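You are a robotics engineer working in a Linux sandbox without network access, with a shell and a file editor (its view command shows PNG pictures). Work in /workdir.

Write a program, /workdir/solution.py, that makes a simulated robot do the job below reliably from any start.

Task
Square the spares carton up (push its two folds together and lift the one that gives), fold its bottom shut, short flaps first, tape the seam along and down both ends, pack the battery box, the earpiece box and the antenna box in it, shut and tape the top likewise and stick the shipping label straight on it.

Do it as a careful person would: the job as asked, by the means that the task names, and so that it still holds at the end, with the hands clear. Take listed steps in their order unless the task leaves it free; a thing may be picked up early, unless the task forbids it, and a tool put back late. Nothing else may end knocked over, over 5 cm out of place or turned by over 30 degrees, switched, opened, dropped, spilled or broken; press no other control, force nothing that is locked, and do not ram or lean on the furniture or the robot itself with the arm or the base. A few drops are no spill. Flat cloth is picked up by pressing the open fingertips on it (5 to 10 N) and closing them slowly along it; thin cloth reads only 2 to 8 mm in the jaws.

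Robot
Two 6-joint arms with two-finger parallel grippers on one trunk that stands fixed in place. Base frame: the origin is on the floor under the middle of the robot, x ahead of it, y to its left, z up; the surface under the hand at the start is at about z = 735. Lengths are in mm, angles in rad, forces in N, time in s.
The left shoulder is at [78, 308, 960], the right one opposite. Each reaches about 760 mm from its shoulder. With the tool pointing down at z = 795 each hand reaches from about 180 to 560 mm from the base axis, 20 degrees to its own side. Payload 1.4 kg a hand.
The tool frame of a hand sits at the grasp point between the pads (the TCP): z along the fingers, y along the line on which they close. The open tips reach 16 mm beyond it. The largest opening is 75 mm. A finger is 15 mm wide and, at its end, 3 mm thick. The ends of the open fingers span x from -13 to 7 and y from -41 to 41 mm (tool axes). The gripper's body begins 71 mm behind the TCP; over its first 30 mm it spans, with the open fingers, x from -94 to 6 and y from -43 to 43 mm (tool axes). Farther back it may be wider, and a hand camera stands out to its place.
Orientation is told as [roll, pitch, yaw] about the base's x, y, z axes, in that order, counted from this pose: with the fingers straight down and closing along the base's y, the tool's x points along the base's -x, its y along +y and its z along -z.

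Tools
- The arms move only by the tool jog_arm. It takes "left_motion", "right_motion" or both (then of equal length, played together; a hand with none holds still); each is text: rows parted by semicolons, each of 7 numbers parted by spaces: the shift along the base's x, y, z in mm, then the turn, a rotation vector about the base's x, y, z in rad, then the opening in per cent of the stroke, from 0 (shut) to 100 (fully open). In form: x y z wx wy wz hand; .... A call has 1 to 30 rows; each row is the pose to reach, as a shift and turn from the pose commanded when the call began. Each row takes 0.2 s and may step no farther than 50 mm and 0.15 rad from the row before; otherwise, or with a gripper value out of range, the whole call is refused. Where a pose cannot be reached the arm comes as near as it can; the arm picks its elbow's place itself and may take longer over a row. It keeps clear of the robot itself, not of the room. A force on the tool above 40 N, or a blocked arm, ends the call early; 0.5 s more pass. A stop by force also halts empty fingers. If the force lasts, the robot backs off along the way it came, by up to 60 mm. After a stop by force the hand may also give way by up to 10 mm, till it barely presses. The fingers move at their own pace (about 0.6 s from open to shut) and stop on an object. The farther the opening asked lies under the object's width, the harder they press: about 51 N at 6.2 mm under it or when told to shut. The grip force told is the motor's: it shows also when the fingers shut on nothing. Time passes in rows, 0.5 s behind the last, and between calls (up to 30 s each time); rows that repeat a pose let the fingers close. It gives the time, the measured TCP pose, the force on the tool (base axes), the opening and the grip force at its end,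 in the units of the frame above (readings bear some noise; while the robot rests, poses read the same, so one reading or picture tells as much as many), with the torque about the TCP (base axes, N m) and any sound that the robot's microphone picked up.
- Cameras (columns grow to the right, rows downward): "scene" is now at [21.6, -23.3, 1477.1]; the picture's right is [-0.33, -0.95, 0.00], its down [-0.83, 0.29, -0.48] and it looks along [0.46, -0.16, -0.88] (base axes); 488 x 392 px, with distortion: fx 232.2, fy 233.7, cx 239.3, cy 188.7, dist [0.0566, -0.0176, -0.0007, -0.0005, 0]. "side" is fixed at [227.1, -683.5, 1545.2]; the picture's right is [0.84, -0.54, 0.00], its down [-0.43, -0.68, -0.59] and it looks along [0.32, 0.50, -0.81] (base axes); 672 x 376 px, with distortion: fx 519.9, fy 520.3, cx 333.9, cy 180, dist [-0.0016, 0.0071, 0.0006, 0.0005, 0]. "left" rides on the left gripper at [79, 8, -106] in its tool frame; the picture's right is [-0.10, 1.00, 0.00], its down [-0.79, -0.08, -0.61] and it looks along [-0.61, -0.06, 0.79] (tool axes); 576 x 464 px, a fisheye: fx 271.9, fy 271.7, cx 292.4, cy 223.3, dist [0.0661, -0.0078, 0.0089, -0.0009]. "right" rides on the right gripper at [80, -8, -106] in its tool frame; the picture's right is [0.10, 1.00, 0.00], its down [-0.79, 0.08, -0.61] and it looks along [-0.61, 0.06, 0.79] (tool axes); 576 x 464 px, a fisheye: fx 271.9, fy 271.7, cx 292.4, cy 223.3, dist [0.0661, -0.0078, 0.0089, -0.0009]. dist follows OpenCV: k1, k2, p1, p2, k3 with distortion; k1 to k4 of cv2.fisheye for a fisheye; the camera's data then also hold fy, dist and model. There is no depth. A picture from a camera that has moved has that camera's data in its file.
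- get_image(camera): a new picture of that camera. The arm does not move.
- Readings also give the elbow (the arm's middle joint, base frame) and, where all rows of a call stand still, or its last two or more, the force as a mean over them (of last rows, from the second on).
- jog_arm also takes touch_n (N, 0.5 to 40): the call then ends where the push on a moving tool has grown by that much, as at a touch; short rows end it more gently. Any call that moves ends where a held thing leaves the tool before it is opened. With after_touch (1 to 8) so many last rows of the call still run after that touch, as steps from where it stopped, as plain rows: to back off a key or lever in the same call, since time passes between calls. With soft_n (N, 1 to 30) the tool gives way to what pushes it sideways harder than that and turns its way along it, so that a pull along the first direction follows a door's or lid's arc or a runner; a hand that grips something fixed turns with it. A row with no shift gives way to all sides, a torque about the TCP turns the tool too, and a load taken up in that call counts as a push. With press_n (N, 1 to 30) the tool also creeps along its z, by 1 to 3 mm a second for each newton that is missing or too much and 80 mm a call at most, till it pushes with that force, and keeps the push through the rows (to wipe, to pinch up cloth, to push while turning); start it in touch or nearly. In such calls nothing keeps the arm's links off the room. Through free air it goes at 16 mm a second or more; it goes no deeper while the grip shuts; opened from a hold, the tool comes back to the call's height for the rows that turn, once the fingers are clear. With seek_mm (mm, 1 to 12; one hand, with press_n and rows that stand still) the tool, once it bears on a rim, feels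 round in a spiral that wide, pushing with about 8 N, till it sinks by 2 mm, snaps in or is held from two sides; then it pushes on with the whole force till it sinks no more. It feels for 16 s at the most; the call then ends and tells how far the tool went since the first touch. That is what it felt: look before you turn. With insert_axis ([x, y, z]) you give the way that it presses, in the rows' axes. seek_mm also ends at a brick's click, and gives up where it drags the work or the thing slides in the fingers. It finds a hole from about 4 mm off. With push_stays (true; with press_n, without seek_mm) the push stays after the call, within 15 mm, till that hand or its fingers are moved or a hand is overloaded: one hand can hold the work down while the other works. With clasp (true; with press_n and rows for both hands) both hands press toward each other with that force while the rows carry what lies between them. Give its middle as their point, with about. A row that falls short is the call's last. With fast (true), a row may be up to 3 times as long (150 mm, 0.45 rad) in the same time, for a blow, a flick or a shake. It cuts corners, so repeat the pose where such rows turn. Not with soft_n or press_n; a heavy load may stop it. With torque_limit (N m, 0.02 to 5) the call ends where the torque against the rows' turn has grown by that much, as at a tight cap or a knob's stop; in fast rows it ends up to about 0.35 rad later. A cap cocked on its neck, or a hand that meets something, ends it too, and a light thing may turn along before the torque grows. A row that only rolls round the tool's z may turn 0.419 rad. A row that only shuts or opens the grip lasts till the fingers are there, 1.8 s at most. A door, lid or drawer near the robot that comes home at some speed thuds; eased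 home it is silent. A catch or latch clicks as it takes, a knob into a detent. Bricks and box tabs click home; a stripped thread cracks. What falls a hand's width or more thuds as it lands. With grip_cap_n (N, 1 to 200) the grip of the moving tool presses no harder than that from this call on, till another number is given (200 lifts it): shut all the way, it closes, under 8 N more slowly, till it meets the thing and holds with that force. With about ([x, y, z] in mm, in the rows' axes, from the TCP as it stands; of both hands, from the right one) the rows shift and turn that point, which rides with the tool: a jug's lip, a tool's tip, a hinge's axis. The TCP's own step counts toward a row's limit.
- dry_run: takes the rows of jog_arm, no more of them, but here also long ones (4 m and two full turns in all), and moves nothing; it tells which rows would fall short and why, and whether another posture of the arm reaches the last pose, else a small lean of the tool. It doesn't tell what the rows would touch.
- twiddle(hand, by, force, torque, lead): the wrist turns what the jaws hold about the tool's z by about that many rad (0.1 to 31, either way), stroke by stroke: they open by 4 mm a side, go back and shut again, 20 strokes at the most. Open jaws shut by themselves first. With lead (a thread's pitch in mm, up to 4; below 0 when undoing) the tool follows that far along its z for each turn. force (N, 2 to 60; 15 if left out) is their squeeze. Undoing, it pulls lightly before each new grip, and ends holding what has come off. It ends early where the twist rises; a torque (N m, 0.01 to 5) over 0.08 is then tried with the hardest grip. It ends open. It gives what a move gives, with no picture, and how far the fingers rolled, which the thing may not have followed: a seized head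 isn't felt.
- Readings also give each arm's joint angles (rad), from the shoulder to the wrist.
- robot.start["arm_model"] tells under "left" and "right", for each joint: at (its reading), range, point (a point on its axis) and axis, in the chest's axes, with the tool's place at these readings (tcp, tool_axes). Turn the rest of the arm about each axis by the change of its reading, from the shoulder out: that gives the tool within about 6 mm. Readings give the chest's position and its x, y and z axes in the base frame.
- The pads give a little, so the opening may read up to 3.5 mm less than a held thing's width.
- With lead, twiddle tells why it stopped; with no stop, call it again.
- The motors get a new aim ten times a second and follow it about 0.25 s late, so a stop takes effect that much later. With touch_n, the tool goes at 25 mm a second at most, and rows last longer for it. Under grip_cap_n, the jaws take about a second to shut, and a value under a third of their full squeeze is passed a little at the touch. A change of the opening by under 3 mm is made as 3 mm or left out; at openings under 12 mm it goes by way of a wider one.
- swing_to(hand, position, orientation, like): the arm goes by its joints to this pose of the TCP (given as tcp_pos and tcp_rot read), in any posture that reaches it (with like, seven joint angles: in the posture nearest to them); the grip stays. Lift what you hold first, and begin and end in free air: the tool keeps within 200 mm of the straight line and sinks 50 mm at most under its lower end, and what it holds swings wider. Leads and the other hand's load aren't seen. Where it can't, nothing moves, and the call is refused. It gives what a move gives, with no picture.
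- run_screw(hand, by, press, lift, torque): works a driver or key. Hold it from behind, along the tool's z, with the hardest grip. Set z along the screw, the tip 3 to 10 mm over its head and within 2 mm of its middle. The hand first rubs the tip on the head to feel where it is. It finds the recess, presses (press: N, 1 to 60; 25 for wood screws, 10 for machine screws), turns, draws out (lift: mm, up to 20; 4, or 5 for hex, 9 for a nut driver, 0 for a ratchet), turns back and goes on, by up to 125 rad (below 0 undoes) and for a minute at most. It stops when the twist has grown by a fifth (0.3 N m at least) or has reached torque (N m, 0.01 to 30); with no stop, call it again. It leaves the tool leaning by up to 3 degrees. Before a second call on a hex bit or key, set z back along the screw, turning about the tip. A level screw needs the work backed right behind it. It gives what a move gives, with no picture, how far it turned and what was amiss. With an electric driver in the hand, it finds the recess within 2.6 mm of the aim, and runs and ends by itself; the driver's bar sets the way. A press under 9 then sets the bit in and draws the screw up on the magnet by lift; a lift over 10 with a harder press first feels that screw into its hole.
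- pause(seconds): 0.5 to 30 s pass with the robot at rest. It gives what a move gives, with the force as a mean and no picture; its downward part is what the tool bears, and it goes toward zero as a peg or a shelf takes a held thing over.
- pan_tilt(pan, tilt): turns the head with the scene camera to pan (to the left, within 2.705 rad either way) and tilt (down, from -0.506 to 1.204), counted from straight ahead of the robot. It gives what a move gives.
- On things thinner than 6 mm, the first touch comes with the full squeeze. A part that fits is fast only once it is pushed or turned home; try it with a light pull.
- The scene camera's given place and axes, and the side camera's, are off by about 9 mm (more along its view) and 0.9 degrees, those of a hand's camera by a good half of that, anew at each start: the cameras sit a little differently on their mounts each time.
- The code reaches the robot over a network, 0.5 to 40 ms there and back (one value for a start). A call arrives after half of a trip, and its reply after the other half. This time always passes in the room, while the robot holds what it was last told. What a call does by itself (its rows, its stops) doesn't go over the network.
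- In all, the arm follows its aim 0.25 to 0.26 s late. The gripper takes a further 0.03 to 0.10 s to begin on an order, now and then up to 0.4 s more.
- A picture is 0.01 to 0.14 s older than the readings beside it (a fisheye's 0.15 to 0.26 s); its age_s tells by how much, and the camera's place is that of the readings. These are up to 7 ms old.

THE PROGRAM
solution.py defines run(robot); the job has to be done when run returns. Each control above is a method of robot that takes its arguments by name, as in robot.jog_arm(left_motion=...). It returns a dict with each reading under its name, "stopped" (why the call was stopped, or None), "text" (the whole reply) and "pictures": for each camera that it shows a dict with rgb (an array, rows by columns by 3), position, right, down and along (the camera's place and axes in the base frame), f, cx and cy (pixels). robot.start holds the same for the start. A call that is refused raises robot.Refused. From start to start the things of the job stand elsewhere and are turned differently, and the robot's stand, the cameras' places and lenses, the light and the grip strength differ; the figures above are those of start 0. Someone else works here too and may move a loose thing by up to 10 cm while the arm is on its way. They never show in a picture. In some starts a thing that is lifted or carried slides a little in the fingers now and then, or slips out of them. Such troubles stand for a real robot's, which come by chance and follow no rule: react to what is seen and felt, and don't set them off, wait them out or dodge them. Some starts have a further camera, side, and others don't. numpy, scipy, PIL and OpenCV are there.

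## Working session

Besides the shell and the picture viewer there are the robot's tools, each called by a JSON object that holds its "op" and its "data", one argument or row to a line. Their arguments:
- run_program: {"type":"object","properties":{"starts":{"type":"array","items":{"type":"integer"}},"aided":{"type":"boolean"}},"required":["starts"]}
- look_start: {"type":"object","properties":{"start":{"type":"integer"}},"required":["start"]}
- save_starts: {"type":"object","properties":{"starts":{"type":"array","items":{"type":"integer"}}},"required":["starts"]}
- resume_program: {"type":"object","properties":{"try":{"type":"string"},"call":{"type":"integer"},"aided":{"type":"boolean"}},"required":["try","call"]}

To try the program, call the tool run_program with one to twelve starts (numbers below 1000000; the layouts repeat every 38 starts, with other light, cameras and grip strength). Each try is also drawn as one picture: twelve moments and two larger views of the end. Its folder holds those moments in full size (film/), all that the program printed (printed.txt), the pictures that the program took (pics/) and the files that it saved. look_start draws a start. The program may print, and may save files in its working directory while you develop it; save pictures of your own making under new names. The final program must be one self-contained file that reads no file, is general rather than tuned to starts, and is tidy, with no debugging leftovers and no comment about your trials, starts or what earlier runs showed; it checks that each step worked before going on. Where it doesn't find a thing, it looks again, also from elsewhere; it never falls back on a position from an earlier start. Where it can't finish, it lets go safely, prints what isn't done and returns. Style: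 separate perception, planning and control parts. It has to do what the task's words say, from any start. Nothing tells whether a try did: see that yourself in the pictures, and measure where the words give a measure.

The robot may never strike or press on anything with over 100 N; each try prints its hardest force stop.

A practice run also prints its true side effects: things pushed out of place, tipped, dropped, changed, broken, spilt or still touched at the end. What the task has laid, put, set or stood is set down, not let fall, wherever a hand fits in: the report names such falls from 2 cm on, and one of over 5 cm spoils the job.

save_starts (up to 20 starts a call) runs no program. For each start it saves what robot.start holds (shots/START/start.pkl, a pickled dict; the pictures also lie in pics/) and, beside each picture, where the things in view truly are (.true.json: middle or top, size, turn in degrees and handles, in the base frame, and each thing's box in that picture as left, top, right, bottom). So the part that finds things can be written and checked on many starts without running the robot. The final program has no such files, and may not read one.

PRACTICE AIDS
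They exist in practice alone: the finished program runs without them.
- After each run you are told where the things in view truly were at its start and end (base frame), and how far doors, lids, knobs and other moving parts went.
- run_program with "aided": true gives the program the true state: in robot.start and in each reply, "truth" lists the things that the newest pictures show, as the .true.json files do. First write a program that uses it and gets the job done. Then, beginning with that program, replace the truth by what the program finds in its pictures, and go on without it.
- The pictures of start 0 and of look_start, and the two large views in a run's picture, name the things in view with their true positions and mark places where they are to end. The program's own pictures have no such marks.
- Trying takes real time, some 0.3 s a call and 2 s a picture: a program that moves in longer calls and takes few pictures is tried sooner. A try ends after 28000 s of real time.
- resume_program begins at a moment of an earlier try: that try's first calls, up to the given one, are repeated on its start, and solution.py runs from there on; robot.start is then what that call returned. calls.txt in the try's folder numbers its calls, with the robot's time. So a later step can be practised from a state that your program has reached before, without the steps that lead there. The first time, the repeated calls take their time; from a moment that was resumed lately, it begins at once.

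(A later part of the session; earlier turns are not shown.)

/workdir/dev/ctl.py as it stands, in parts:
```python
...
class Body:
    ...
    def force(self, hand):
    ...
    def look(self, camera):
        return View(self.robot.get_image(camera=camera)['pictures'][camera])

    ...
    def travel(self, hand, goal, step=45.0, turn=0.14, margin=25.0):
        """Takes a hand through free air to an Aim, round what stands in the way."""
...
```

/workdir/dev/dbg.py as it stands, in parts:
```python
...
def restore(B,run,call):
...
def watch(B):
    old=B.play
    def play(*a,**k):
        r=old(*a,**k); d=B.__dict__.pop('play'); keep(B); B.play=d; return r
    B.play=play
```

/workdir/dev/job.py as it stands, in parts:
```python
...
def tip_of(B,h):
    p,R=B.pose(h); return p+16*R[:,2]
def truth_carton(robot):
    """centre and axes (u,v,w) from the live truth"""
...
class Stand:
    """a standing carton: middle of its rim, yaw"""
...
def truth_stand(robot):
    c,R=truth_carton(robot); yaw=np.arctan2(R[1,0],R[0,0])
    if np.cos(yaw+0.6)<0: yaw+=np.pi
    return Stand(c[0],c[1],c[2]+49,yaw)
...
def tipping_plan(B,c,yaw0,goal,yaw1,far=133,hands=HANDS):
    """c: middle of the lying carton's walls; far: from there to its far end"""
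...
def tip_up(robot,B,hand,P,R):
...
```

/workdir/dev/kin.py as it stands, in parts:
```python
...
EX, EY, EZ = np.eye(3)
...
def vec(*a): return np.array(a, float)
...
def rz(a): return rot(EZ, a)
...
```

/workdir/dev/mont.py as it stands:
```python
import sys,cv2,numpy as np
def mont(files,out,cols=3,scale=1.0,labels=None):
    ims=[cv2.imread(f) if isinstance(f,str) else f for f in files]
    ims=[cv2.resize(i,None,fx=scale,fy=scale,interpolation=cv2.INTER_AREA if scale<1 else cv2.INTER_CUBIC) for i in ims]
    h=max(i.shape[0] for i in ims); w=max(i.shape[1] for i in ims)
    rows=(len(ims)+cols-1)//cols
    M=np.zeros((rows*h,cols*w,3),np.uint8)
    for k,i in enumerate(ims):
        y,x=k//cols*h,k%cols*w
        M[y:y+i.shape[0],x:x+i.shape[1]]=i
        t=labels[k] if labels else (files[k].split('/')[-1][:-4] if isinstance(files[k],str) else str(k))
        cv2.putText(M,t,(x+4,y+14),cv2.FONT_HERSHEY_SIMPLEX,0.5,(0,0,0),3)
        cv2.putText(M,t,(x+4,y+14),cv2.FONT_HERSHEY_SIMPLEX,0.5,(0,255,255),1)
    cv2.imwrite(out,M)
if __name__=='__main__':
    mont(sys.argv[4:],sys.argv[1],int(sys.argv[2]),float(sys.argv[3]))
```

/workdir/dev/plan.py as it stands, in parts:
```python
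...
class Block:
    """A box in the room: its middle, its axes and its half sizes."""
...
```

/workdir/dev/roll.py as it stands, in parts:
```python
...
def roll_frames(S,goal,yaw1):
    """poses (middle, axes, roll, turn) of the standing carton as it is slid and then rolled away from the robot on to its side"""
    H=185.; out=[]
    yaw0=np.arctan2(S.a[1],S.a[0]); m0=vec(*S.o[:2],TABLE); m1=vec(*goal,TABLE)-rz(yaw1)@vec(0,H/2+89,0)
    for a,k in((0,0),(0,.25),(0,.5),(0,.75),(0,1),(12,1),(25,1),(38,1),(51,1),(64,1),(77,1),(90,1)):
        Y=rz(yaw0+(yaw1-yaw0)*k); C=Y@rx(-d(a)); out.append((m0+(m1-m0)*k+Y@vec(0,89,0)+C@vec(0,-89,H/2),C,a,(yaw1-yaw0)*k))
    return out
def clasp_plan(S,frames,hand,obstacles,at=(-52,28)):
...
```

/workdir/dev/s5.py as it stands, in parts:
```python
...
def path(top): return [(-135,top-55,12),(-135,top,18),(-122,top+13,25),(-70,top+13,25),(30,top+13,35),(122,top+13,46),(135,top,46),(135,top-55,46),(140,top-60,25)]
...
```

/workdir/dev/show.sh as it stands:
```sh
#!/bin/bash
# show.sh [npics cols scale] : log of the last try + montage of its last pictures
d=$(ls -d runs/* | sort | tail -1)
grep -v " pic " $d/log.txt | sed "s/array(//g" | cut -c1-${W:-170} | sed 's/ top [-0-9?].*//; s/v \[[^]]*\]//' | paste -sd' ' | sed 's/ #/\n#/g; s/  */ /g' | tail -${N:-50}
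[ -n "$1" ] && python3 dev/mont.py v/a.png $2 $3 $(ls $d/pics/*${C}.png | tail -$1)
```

{"op": "resume_program", "data": {
  "try": "054_start14",
  "call": 281,
  "aided": true
}}

```text
start 14: the program ran to its end; ended at 411 s after 21 calls; force stops 0; side effects: none; picture: runs/055_start14/film.png
truly, at the start (base frame, mm): spares carton middle [450.0, -95.0, 737.0], turned -90.0 degrees; battery box middle [361.0, 78.0, 749.0], turned -26.0 degrees; spares carton inside top [405.0, -95.0, 823.0], turned -90.0 degrees; earpiece box middle [301.0, 179.0, 751.0], turned 46.0 degrees; antenna box middle [401.0, 253.0, 748.0], turned -83.0 degrees; shipping label middle [600.0, 150.0, 810.0], turned -90.0 degrees; spares carton front bottom flap middle [356.0, -95.0, 737.0], turned to 0.0 degrees (shut 90.0, open 0.0); spares carton left bottom flap middle [360.0, -60.0, 744.0], turned to 0.0 degrees (shut 90.0, open 0.0); spares carton back bottom flap middle [356.0, -265.0, 747.0], turned to 0.0 degrees (shut 90.0, open 0.0); spares carton left wall middle [450.0, -60.0, 744.0], turned to 2.0 degrees (shut 90.0, open 0.0); spares carton right bottom flap middle [360.0, -300.0, 740.0], turned to -0.0 degrees (shut 90.0, open 0.0); spares carton back wall middle [450.0, -265.0, 747.0], turned to 178.0 degrees (shut 90.0, open 0.0); spares carton right wall middle [450.0, -300.0, 740.0], turned to 2.0 degrees (shut 90.0, open 0.0); label feeder middle [626.0, 150.0, 772.0], turned -90.0 degrees; spares carton left top flap middle [540.0, -60.0, 744.0], turned to 0.0 degrees (shut 90.0, open 0.0); spares carton front top flap middle [544.0, -95.0, 737.0], turned to 0.0 degrees (shut 90.0, open 0.0)
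truly, at the end (base frame, mm): spares carton middle [335.0, -181.0, 871.0], turned -74.0 degrees; battery box middle [359.0, 92.0, 749.0], turned -17.0 degrees; spares carton inside top [419.0, -157.0, 916.0], turned -74.0 degrees; earpiece box middle [301.0, 179.0, 751.0], turned 46.0 degrees; antenna box middle [401.0, 253.0, 748.0], turned -83.0 degrees; shipping label middle [600.0, 150.0, 810.0], turned -90.0 degrees; spares carton left wall middle [384.0, -39.0, 871.0], turned to 90.4 degrees (shut 90.0, open 0.0); spares carton left bottom flap middle [397.0, -81.0, 918.0], turned to 90.0 degrees (shut 90.0, open 0.0); spares carton left top flap middle [385.0, -40.0, 782.0], turned to 1.2 degrees (shut 90.0, open 0.0); spares carton front top flap middle [336.0, -181.0, 778.0], turned to 0.3 degrees (shut 90.0, open 0.0); spares carton front bottom flap middle [377.0, -169.0, 922.0], turned to 90.2 degrees (shut 90.0, open 0.0); spares carton right wall middle [453.0, -273.0, 871.0], turned to 90.4 degrees (shut 90.0, open 0.0); spares carton right bottom flap middle [440.0, -232.0, 918.0], turned to 90.0 degrees (shut 90.0, open 0.0); spares carton right top flap middle [453.0, -273.0, 782.0], turned to -0.0 degrees (shut 90.0, open 0.0); spares carton back bottom flap middle [460.0, -143.0, 922.0], turned to 90.2 degrees (shut 90.0, open 0.0); spares carton back wall middle [502.0, -131.0, 871.0], turned to 89.6 degrees (shut 90.0, open 0.0)
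truly, parts that move: spares carton front bottom flap turns from 90 (shut) to 0 (open) degrees: 0 at the start, 0 to 90.2 on the way, 90.2 at the end; spares carton left bottom flap turns from 90 (shut) to 0 (open) degrees: 0 at the start, 0 to 90 on the way, 90 at the end; spares carton back bottom flap turns from 90 (shut) to 0 (open) degrees: 0 at the start, 0 to 90.3 on the way, 90.2 at the end; spares carton left wall turns from 90 (shut) to 0 (open) degrees: 2 at the start, 2 to 90.4 on the way, 90.4 at the end; spares carton right bottom flap turns from 90 (shut) to 0 (open) degrees: -0 at the start, -0 to 90 on the way, 90 at the end; spares carton back wall turns from 90 (shut) to 0 (open) degrees: 178 at the start, 89.6 to 178 on the way, 89.6 at the end; spares carton right wall turns from 90 (shut) to 0 (open) degrees: 2 at the start, 2 to 90.4 on the way, 90.4 at the end; spares carton left top flap turns from 90 (shut) to 0 (open) degrees: 0 at the start, 0 to 1.2 on the way, 1.2 at the end
```

```bash
cd /workdir; grep -v "^#" $(ls -d runs/* | tail -1)/log.txt
```

```text
restore err 0.1999999999999993
clasp left 0 0.5 1.27 (t70 h-50 r-30) (t70 h-74 r-30)
clasp right 0 0.5 0.89 (t50 h80 r150) (t50 h56 r150)
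start [ 425. -128.] -62.7 [-121.5  -49.3  -67.3] [6.7 0.1 0.8] [131.  -53.2 -68.4] [-7.9 -0.5  0.8]
2.2 [ 420.2 -130.5] -65.5 [-121.4  -50.   -66.6] [ 8.1 -0.3  0.2] [131.7 -53.4 -68.2] [-8.  -0.8  1.1]
2.4 [ 414.5 -134. ] -68.1 [-121.1  -50.3  -66.5] [ 8.3 -0.1 -0. ] [131.9 -53.  -68.3] [-8.2 -0.1  0.9]
2.6 [ 408.2 -137.8] -70.6 [-121.7  -49.7  -67.7] [ 8.7 -0.1 -0.3] [132.1 -52.6 -68.8] [-8.4  0.3  0.6]
2.8 [ 402.  -140.5] -73.3 [-121.2  -50.2  -68.4] [ 8.3 -0.3  0. ] [133.2 -52.7 -69. ] [-8.8  0.3  0.5]
3 [ 400.2 -141.5] -74.2 [-121.3  -53.   -68.3] [ 7.2 -0.4  0.8] [133.4 -59.5 -66.2] [-8.9  0.7  0.1]
3.2 [ 403.  -142.8] -76.3 [-121.6  -62.3  -68.6] [ 8.3 -0.2  0.2] [133.8 -68.2 -66.2] [-9.2  0.7  0. ]
3.4 [ 406.  -143.2] -78.1 [-121.4  -70.9  -69.5] [ 9.1 -0.2 -0.2] [134.3 -77.  -66.1] [-8.6 -0.3  0.5]
3.6 [ 409.2 -145. ] -79.8 [-121.8  -79.1  -70.1] [ 9.3 -0.5 -0.3] [134.5 -87.  -66.6] [-8.2 -0.9  0.9]
3.8 [ 419. -155.] -74.3 [-122.3  -75.7  -45. ] [ 0.9 -0.3  0.5] [  81.7 -129.9  -60.7] [ 0.9 -1.2  1.9]
4 [ 418.5 -156. ] -73.6 [-122.8  -76.9  -42.7] [ 0.8 -0.2  0. ] [  78.7 -139.9  -58.6] [ 0.9 -1.1  1.2]
```

```bash
cd /workdir
cat >> dev/roll.py <<'E'
SG={'left':1,'right':-1}
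def roll_over(robot,B,S,goal,yaw1):
    F=roll_frames(S,goal,yaw1); things=[b for k,v in B.room.items() if k!='carton' for b in v]
    B.room['carton']=[Block(S.o-92*EZ,S.R,(124,89,95))]
    W={h:clasp_plan(S,F,h,things)[1:] for h in HANDS}
    for h in HANDS:
        P,R=W[h]; B.point[h]=16*EZ; B.travel(h,Aim(P[0]-SG[h]*25*S.a,R[0],0))
    step=lambda i,f=7:{h:Aim(W[h][0][i],W[h][1][i],0,SG[h]*f*F[i][1][:,0]) for h in HANDS}
    B.go(**step(0,0),step=8); B.go(**step(0),ramp=2.5); ok=True
    for i in range(1,len(F)):
        B.go(**step(i),step=12,turn=0.05); B.look('scene'); say(robot,F[i][2]); f=[SG[h]*B.force(h)@F[i][1][:,0] for h in HANDS]; log(F[i][0],np.array(f))
        if min(f)<2.5: ok=False; break
    B.go(**step(i,0),ramp=4); B.go(**{h:Aim(W[h][0][i]-SG[h]*30*F[i][1][:,0]) for h in HANDS},step=15); B.look('scene'); say(robot,'end')
    for h in HANDS: B.point[h]=NONE
    return ok
E
cat > solution.py <<'E'
import sys,os
sys.path.insert(0,'/workdir/dev')
from roll import *
def run(robot):
    robot=Spy(robot); B=Body(robot); restore(B,'055',301); watch(B)
    B.go(left=Aim(B.aim['left'].p+vec(0,40,0),push=NONE),right=Aim(B.aim['right'].p+vec(0,-40,0),push=NONE))
    S=Stand(419,-157,920,d(-74))
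    roll_over(robot,B,S,(550,-160),d(-88)); B.look('side')
    if os.environ.get('FAKE'): c,yaw=vec(592,-160,824),d(-88)
    else: c,R=truth_carton(robot); yaw=np.arctan2(R[1,0],R[0,0]); yaw+=np.pi*(np.sin(yaw)>0)
    B.room['carton']=[Block(c-42*rz(yaw)@EY,rz(yaw),(124,93,89))]
    B.travel('right',Aim(vec(350,-480,950),att(20,0,0)))
    hand,P,R=tipping_plan(B,c,yaw,(470,-130),d(-57),far=51,hands=('left',))
    tip_up(robot,B,hand,P,R); B.look('side')
E
tail -1 runs/055*/calls.txt; python3 dev/fake.py 055 20 | tail -3; grep "clasp \|tipping" /tmp/fk/log.txt
```

```text
302 410.8 s get_image
fake ok
clasp left 0 0.5 1.32 (t70 h-70 r-30) (t70 h-77 r-30)
clasp right 0 0 1.15 (t60 h70 r180) (t60 h70 r180)
tipping left (-40, -50, 1) 1.07
```

{"op": "resume_program", "data": {
  "try": "055_start14",
  "call": 301,
  "aided": true
}}

```text
start 14: the program ran to its end; ended at 466 s after 58 calls; force stops 0; side effects: none; picture: runs/056_start14/film.png
truly, at the start (base frame, mm): spares carton middle [450.0, -95.0, 737.0], turned -90.0 degrees; battery box middle [361.0, 78.0, 749.0], turned -26.0 degrees; spares carton inside top [405.0, -95.0, 823.0], turned -90.0 degrees; earpiece box middle [301.0, 179.0, 751.0], turned 46.0 degrees; antenna box middle [401.0, 253.0, 748.0], turned -83.0 degrees; shipping label middle [600.0, 150.0, 810.0], turned -90.0 degrees; spares carton front bottom flap middle [356.0, -95.0, 737.0], turned to 0.0 degrees (shut 90.0, open 0.0); spares carton left bottom flap middle [360.0, -60.0, 744.0], turned to 0.0 degrees (shut 90.0, open 0.0); spares carton back bottom flap middle [356.0, -265.0, 747.0], turned to 0.0 degrees (shut 90.0, open 0.0); spares carton left wall middle [450.0, -60.0, 744.0], turned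 to 2.0 degrees (shut 90.0, open 0.0); spares carton right bottom flap middle [360.0, -300.0, 740.0], turned to -0.0 degrees (shut 90.0, open 0.0); spares carton back wall middle [450.0, -265.0, 747.0], turned to 178.0 degrees (shut 90.0, open 0.0); spares carton right wall middle [450.0, -300.0, 740.0], turned to 2.0 degrees (shut 90.0, open 0.0); label feeder middle [626.0, 150.0, 772.0], turned -90.0 degrees; spares carton left top flap middle [540.0, -60.0, 744.0], turned to 0.0 degrees (shut 90.0, open 0.0); spares carton front top flap middle [544.0, -95.0, 737.0], turned to 0.0 degrees (shut 90.0, open 0.0)
truly, at the end (base frame, mm): spares carton middle [444.0, -116.0, 871.0], turned -97.0 degrees; battery box middle [359.0, 92.0, 749.0], turned -17.0 degrees; spares carton inside top [530.0, -127.0, 916.0], turned -97.0 degrees; earpiece box middle [301.0, 179.0, 751.0], turned 46.0 degrees; antenna box middle [401.0, 253.0, 748.0], turned -83.0 degrees; shipping label middle [600.0, 150.0, 810.0], turned -90.0 degrees; spares carton left bottom flap middle [540.0, -48.0, 918.0], turned to 90.0 degrees (shut 90.0, open 0.0); spares carton front bottom flap middle [487.0, -121.0, 922.0], turned to 90.1 degrees (shut 90.0, open 0.0); spares carton left wall middle [546.0, -5.0, 871.0], turned to 90.3 degrees (shut 90.0, open 0.0); spares carton back bottom flap middle [573.0, -131.0, 922.0], turned to 90.3 degrees (shut 90.0, open 0.0); spares carton right bottom flap middle [520.0, -204.0, 918.0], turned to 90.0 degrees (shut 90.0, open 0.0); spares carton back wall middle [616.0, -137.0, 871.0], turned to 89.7 degrees (shut 90.0, open 0.0); spares carton left top flap middle [546.0, -6.0, 782.0], turned to 1.0 degrees (shut 90.0, open 0.0); spares carton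 front top flap middle [444.0, -116.0, 778.0], turned to 0.5 degrees (shut 90.0, open 0.0); red tape gun middle [444.0, -484.0, 764.0], turned 43.0 degrees; spares carton right wall middle [515.0, -247.0, 871.0], turned to 90.3 degrees (shut 90.0, open 0.0)
truly, parts that move: spares carton front bottom flap turns from 90 (shut) to 0 (open) degrees: 0 at the start, 0 to 90.2 on the way, 90.1 at the end; spares carton left bottom flap turns from 90 (shut) to 0 (open) degrees: 0 at the start, 0 to 90.2 on the way, 90 at the end; spares carton back bottom flap turns from 90 (shut) to 0 (open) degrees: 0 at the start, 0 to 90.3 on the way, 90.3 at the end; spares carton left wall turns from 90 (shut) to 0 (open) degrees: 2 at the start, 2 to 90.4 on the way, 90.3 at the end; spares carton right bottom flap turns from 90 (shut) to 0 (open) degrees: -0 at the start, -0 to 90.2 on the way, 90 at the end; spares carton back wall turns from 90 (shut) to 0 (open) degrees: 178 at the start, 89.6 to 178 on the way, 89.7 at the end; spares carton right wall turns from 90 (shut) to 0 (open) degrees: 2 at the start, 2 to 90.4 on the way, 90.3 at the end; spares carton left top flap turns from 90 (shut) to 0 (open) degrees: 0 at the start, 0 to 1.2 on the way, 1 at the end
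```

```bash
cd /workdir; W=140 C=side dev/show.sh 4 2 1.1 | grep -v "^clasp\|^restore" | sed 's/w 90.. bot [0-9. ]*//; s/ w0.0//g'
```

```text
#302 t412 L [308 10 860] F[ 3 -2 -4] R [ 314 -342 867] F[2 0 0] clasp left 0 0.5 1.32 (t70 h-70 r-30) (t70 h-77 r-30) clasp right 0 0 1.15 (t60 h70 r180) (t60 h70 r180)
#303 t414 L [323 -12 863] F[1 2 2] 
#304 t417 R [ 406 -330 863] F[-2 4 2] 
#305 t418 L [328 -34 860] F[-2 3 1] R [ 400 -308 862] F[ 0 -3 0] 
#306 t419 L [330 -35 859] F[-3 8 0] R [ 399 -306 861] F[ 3 -9 -2] 
#307 t420 L [324 -33 857] F[-1 6 -1] R [ 381 -309 860] F[ 3 -8 -1] 0 o [ 404 -156 871] yaw -77 tip 90 roll -0 [ 406.4 -159.3 827.5] [5.3 8. ]
#309 t421 L [317 -30 855] F[-5 10 1] R [ 360 -310 860] F[ 2 -9 -3] 0 o [ 390 -156 872] yaw -80 tip 90 roll 0 [ 393.8 -161.7 827.5] [5.6 7.9]
#311 t422 L [312 -27 854] F[ 0 7 -2] R [ 340 -310 862] F[ 2 -9 -2] 0 o [ 388 -154 871] yaw -82 tip 90 roll -0 [ 381.2 -164. 827.5] [6.5 7.6]
#313 t423 L [306 -26 853] F[0 8 0] R [ 322 -310 862] F[ 1 -9 -1] 0 o [ 386 -155 871] yaw -84 tip 90 roll -0 [ 368.6 -166.3 827.5] [5.8 7.6]
#315 t425 L [333 -24 879] F[-4 10 -1] R [ 345 -308 888] F[ 2 -9 -2] 12 o [ 386 -158 871] yaw -85 tip 90 roll 0 [ 389.8 -165.6 844. ] [6.7 8.5]
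#317 t426 L [372 -24 906] F[-6 10 1] R [ 382 -307 910] F[ 0 -8 0] 25 o [ 387 -161 871] yaw -86 tip 90 roll 0 [ 416. -164.7 856.4] [7.8 8.3]
#319 t428 L [413 -27 931] F[-4 8 2] R [ 420 -302 924] F[-1 -5 0] 38 o [ 388 -158 871] yaw -86 tip 90 roll -0 [ 444.4 -163.7 862.7] [6.9 6.7]
#321 t429 L [449 -29 932] F[-5 7 1] R [ 461 -301 928] F[-2 -4 -1] 51 o [ 425 -160 871] yaw -86 tip 90 roll -0 [ 473.4 -162.7 862.4] [6.3 7.1]
#323 t430 L [492 -28 932] F[-8 10 4] R [ 504 -299 928] F[-4 -3 1] 64 o [ 468 -158 871] yaw -86 tip 90 roll -0 [ 501.7 -161.7 855.5] [6.7 6.9]
#325 t432 L [536 -26 934] F[-7 10 3] R [ 547 -296 930] F[-4 -4 5] 77 o [ 505 -156 880] yaw -86 tip 99 roll -0 [ 527.6 -160.8 842.5] [8.5 6.9]
#327 t433 L [569 -42 930] F[-7 5 5] R [ 575 -283 892] F[-6 0 0] 90 o [ 501 -140 871] yaw -89 tip 90 roll 0 [ 550. -160. 824.] [3.3 3.6]
#329 t434 L [572 -38 930] F[ 3 -4 5] R [ 577 -294 883] F[-4 4 1] 
#330 t435 L [578 -3 931] F[ 4 -2 6] R [ 578 -325 884] F[-5 3 0] end o [ 502 -128 880] yaw -89 tip 90 roll 4 
#333 t439 R [ 351 -479 949] F[ 4 -2 1] tipping left (-60, -40, 1) 0.92
#334 t446 L [337 -73 921] F[-2 5 1] w52.9 
#335 t447 L [386 -69 911] F[-3 3 1] w52.9 
#336 t450 L [390 -70 931] F[-1 0 -2] pinched o [ 508 -130 871] yaw -94 tip 90 roll 0 
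#338 t451 L [406 -83 953] F[-1 1 -2] 10 o [ 508 -130 871] yaw -94 tip 90 roll 0 
#340 t453 L [ 418 -101 982] F[-1 1 -1] 25 o [ 508 -130 871] yaw -94 tip 90 roll 0 
#342 t454 L [ 430 -105 994] F[-2 3 -2] 40 o [ 508 -130 871] yaw -94 tip 90 roll 0 
#344 t456 L [440 -95 993] F[ 2 -2 1] 55 o [ 508 -130 871] yaw -94 tip 90 roll 0 
#346 t458 L [444 -79 977] F[ 4 -5 1] 65 o [ 508 -130 871] yaw -94 tip 90 roll 0 
#348 t459 L [440 -78 963] F[ 2 -2 2] 65 o [ 508 -130 871] yaw -94 tip 90 roll 0 
#350 t460 L [464 -62 946] F[-1 0 0] 73 o [ 508 -130 871] yaw -94 tip 90 roll 0 
#352 t461 L [488 -51 938] F[ 4 -4 2] 81 o [ 518 -128 871] yaw -96 tip 90 roll 0 
#354 t462 L [522 -44 936] F[ 5 -4 4] 89 o [ 532 -128 871] yaw -98 tip 90 roll 0 
#356 t464 L [523 -47 937] F[ 0 -1 5] w29.9 
#357 t466 L [507 -34 960] F[-8 5 -3] w30.1 stood o [ 530 -126 871] yaw -97 tip 90 roll -0 
```

View /workdir/v/a.png

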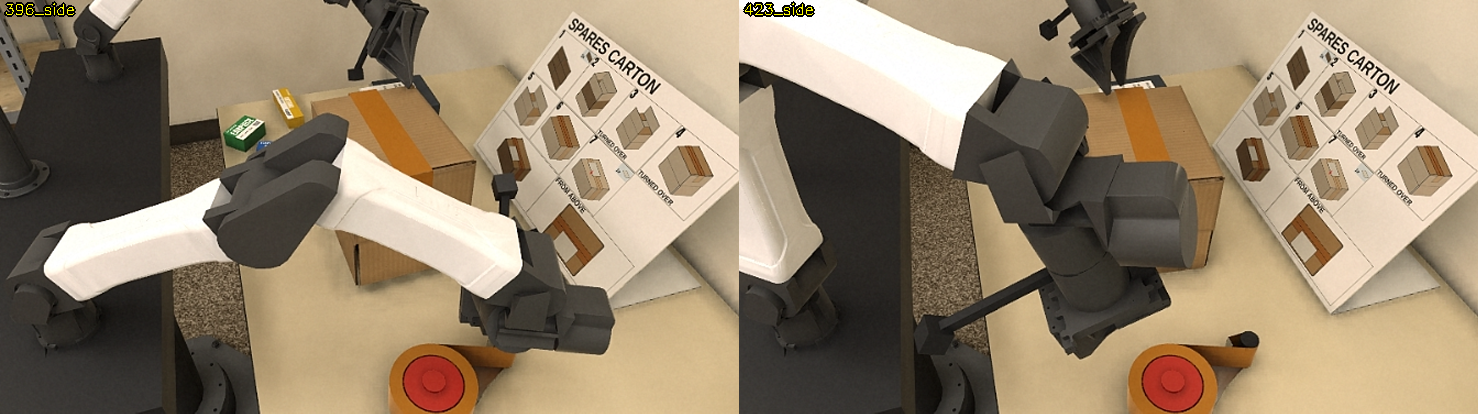

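```bash
cd /workdir; cat > solution.py <<'E'
import sys,os
sys.path.insert(0,'/workdir/dev')
from roll import *
def run(robot):
    robot=Spy(robot); B=Body(robot); restore(B,'056',306); watch(B)
    S=Stand(419,-157,920,d(-74)); A={h:B.aim[h] for h in HANDS}
    def tips(tag):
        B.look('scene')
        if os.environ.get('FAKE'): return
        c,R=truth_carton(robot); T=truth_stand(robot)
        log(tag,c,'%.1f'%np.degrees(np.arctan2(T.a[1],T.a[0])),'%.0f'%np.degrees(np.arctan2(-R[2,1],R[2,2])),*[x for h in HANDS for x in(T.R.T@(tip_of(B,h)-T.o),T.R.T@B.force(h))])
    def go(n,z,f=7,grip=0):
        B.go(**{h:Aim(A[h].p+n*S.b+z*EZ,A[h].R,grip,SG[h]*f*S.a) for h in HANDS},step=10); tips((n,z,f))
    tips('start')
    for n,z in((10,15),(20,30),(10,15),(0,0),(20,0),(40,0),(20,0),(0,0),(10,15),(20,30),(0,0),(0,-15),(0,-30),(0,0),(-15,0),(-30,0),(-45,0),(-30,0),(-15,15)): go(n,z)
E
python3 dev/fake.py 056 5 | tail -3
```

```text
fake ok
```

{"op": "resume_program", "data": {
  "try": "056_start14",
  "call": 306,
  "aided": true
}}

```text
start 14: the program ran to its end; ended at 439 s after 39 calls; force stops 0; side effects: ship carton right is still touched; ship carton left is still touched; picture: runs/057_start14/film.png
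truly, at the start (base frame, mm): spares carton middle [450.0, -95.0, 737.0], turned -90.0 degrees; battery box middle [361.0, 78.0, 749.0], turned -26.0 degrees; spares carton inside top [405.0, -95.0, 823.0], turned -90.0 degrees; earpiece box middle [301.0, 179.0, 751.0], turned 46.0 degrees; antenna box middle [401.0, 253.0, 748.0], turned -83.0 degrees; shipping label middle [600.0, 150.0, 810.0], turned -90.0 degrees; spares carton front bottom flap middle [356.0, -95.0, 737.0], turned to 0.0 degrees (shut 90.0, open 0.0); spares carton left bottom flap middle [360.0, -60.0, 744.0], turned to 0.0 degrees (shut 90.0, open 0.0); spares carton back bottom flap middle [356.0, -265.0, 747.0], turned to 0.0 degrees (shut 90.0, open 0.0); spares carton left wall middle [450.0, -60.0, 744.0], turned to 2.0 degrees (shut 90.0, open 0.0); spares carton right bottom flap middle [360.0, -300.0, 740.0], turned to -0.0 degrees (shut 90.0, open 0.0); spares carton back wall middle [450.0, -265.0, 747.0], turned to 178.0 degrees (shut 90.0, open 0.0); spares carton right wall middle [450.0, -300.0, 740.0], turned to 2.0 degrees (shut 90.0, open 0.0); label feeder middle [626.0, 150.0, 772.0], turned -90.0 degrees; spares carton left top flap middle [540.0, -60.0, 744.0], turned to 0.0 degrees (shut 90.0, open 0.0); spares carton front top flap middle [544.0, -95.0, 737.0], turned to 0.0 degrees (shut 90.0, open 0.0)
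truly, at the end (base frame, mm): spares carton middle [325.0, -179.0, 918.0], turned -72.0 degrees; battery box middle [359.0, 92.0, 749.0], turned -17.0 degrees; spares carton inside top [417.0, -150.0, 934.0], turned -72.0 degrees; earpiece box middle [301.0, 179.0, 751.0], turned 46.0 degrees; antenna box middle [401.0, 253.0, 748.0], turned -83.0 degrees; shipping label middle [600.0, 150.0, 810.0], turned -90.0 degrees; spares carton left wall middle [367.0, -37.0, 891.0], turned to 90.4 degrees (shut 90.0, open 0.0); spares carton right wall middle [441.0, -270.0, 891.0], turned to 90.4 degrees (shut 90.0, open 0.0); spares carton right top flap middle [415.0, -278.0, 806.0], turned to -0.0 degrees (shut 90.0, open 0.0); spares carton left top flap middle [341.0, -47.0, 806.0], turned to 1.2 degrees (shut 90.0, open 0.0); spares carton left bottom flap middle [394.0, -74.0, 936.0], turned to 89.9 degrees (shut 90.0, open 0.0); spares carton right bottom flap middle [441.0, -224.0, 936.0], turned to 89.9 degrees (shut 90.0, open 0.0); spares carton front top flap middle [299.0, -188.0, 828.0], turned to 0.7 degrees (shut 90.0, open 0.0); spares carton front bottom flap middle [379.0, -162.0, 953.0], turned to 90.1 degrees (shut 90.0, open 0.0); spares carton back bottom flap middle [458.0, -136.0, 926.0], turned to 90.2 degrees (shut 90.0, open 0.0); spares carton back wall middle [483.0, -128.0, 865.0], turned to 89.6 degrees (shut 90.0, open 0.0)
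truly, parts that move: spares carton front bottom flap turns from 90 (shut) to 0 (open) degrees: 0 at the start, 0 to 90.2 on the way, 90.1 at the end; spares carton left bottom flap turns from 90 (shut) to 0 (open) degrees: 0 at the start, 0 to 90 on the way, 89.9 at the end; spares carton back bottom flap turns from 90 (shut) to 0 (open) degrees: 0 at the start, 0 to 90.2 on the way, 90.2 at the end; spares carton left wall turns from 90 (shut) to 0 (open) degrees: 2 at the start, 2 to 90.4 on the way, 90.4 at the end; spares carton right bottom flap turns from 90 (shut) to 0 (open) degrees: -0 at the start, -0 to 90 on the way, 89.9 at the end; spares carton back wall turns from 90 (shut) to 0 (open) degrees: 178 at the start, 89.6 to 178 on the way, 89.6 at the end; spares carton right wall turns from 90 (shut) to 0 (open) degrees: 2 at the start, 2 to 90.4 on the way, 90.4 at the end; spares carton left top flap turns from 90 (shut) to 0 (open) degrees: 0 at the start, 0 to 1.2 on the way, 1.2 at the end
```

```bash
cd /workdir; grep -v "^#" $(ls -d runs/* | tail -1)/log.txt
```

```text
restore err 0.20000000000000284
start [ 415.5 -152.5  871. ] -74.1 90 [-122.1  -49.1  -66.8] [ 8.4 -0.1 -0.8] [132.4 -50.1 -67.3] [-7.8 -0.3  0.5]
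(10, 15, 7) [ 424.2 -149.5  879.5] -73.4 94 [-122.   -49.3  -63.6] [ 6.  -0.1  0.6] [132.3 -51.1 -62.8] [-7.6 -0.6  0.9]
(20, 30, 7) [ 433.8 -147.2  888. ] -73.1 103 [-122.1  -49.6  -56. ] [ 5.6 -0.4  0.6] [131.6 -52.1 -56.6] [-7.7 -0.3  1. ]
(10, 15, 7) [ 424.  -150.   881.8] -72.3 97 [-122.1  -45.2  -61.6] [ 7.7 -0.1  0. ] [132.2 -51.3 -62.2] [-7.8 -0.   0.6]
(0, 0, 7) [ 412.5 -152.8  872. ] -72.0 91 [-121.5  -43.   -68. ] [ 6.7 -0.1  0.5] [132.6 -50.1 -67.6] [-7.8 -0.4  0.7]
(20, 0, 7) [ 429.2 -148.   871.8] -71.6 90 [-121.9  -42.1  -66.5] [ 7.1 -0.3 -0.2] [131.4 -50.2 -67. ] [-8.   0.7  0.4]
(40, 0, 7) [ 448.2 -142.5  871. ] -71.5 90 [-122.   -42.6  -63.6] [ 8.2 -0.2 -1.1] [131.1 -50.6 -65.9] [-7.9  1.   0.1]
(20, 0, 7) [ 434.5 -146.2  871. ] -73.0 90 [-121.4  -49.2  -68.2] [6.9 0.  0.3] [132.4 -50.4 -66.7] [-7.2 -1.2  0.7]
(0, 0, 7) [ 416.2 -152.   871. ] -73.8 90 [-121.9  -50.1  -69.6] [ 6.7 -0.1  0.9] [132.4 -50.1 -67.8] [-7.1 -1.3  0.8]
(10, 15, 7) [ 424.  -148.5  879. ] -73.3 94 [-121.7  -49.4  -64.1] [ 6.2 -0.2  0.8] [132.5 -51.2 -62.8] [-7.1 -1.2  1. ]
(20, 30, 7) [ 435.5 -146.5  888.2] -73.5 104 [-121.9  -50.6  -56.1] [ 6.2 -0.4  0.4] [132.1 -53.1 -56. ] [-7.7  0.5  0.5]
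(0, 0, 7) [ 413.  -152.2  872.8] -71.9 91 [-122.3  -43.9  -67.5] [ 8.7 -0.1 -0.6] [132.3 -51.  -67.3] [-7.7 -0.   0.3]
(0, -15, 7) [ 412.5 -152.5  871. ] -71.7 90 [-121.9  -43.1  -80.2] [ 8.2 -0.2 -0.2] [132.5 -49.3 -75.1] [-8.  -0.2 -0.5]
(0, -30, 7) [ 412.4 -152.4  871. ] -71.6 90 [-121.9  -43.1  -95.8] [ 7.8 -0.2  0.1] [132.  -49.7 -90.4] [-7.9 -0.7 -0.5]
(0, 0, 7) [ 418.8 -150.1  885.2] -72.7 100 [-122.   -52.6  -82.7] [ 7.5 -0.1 -0.1] [132.6 -55.7 -81.5] [-7.3 -1.2  0.7]
(-15, 0, 7) [ 404.9 -154.3  883.9] -73.3 100 [-121.7  -53.1  -81.5] [ 7.7 -0.2  0.5] [133.2 -55.2 -83.2] [-7.2 -1.6  1.6]
(-30, 0, 7) [ 389.5 -158.   884. ] -73.5 98 [-121.4  -52.8  -83.4] [ 7.1 -0.   0.4] [134.1 -53.8 -83. ] [-7.1 -2.   1.7]
(-45, 0, 7) [ 375.5 -162.   884.5] -73.5 98 [-121.4  -52.9  -83.7] [7.3 0.1 0.6] [134.6 -54.3 -83.3] [-7.3 -0.7  1.2]
(-30, 0, 7) [ 387.  -158.5  886. ] -72.4 101 [-121.8  -48.4  -80.6] [10.1 -0.2 -1.7] [133.1 -55.9 -82.5] [-8.1  0.9  0.4]
(-15, 15, 7) [ 404.  -153.5  891.2] -72.4 108 [-121.8  -52.4  -75.1] [ 6.9 -0.1 -0. ] [132.8 -58.7 -75.4] [-7.7 -0.3  1. ]
```

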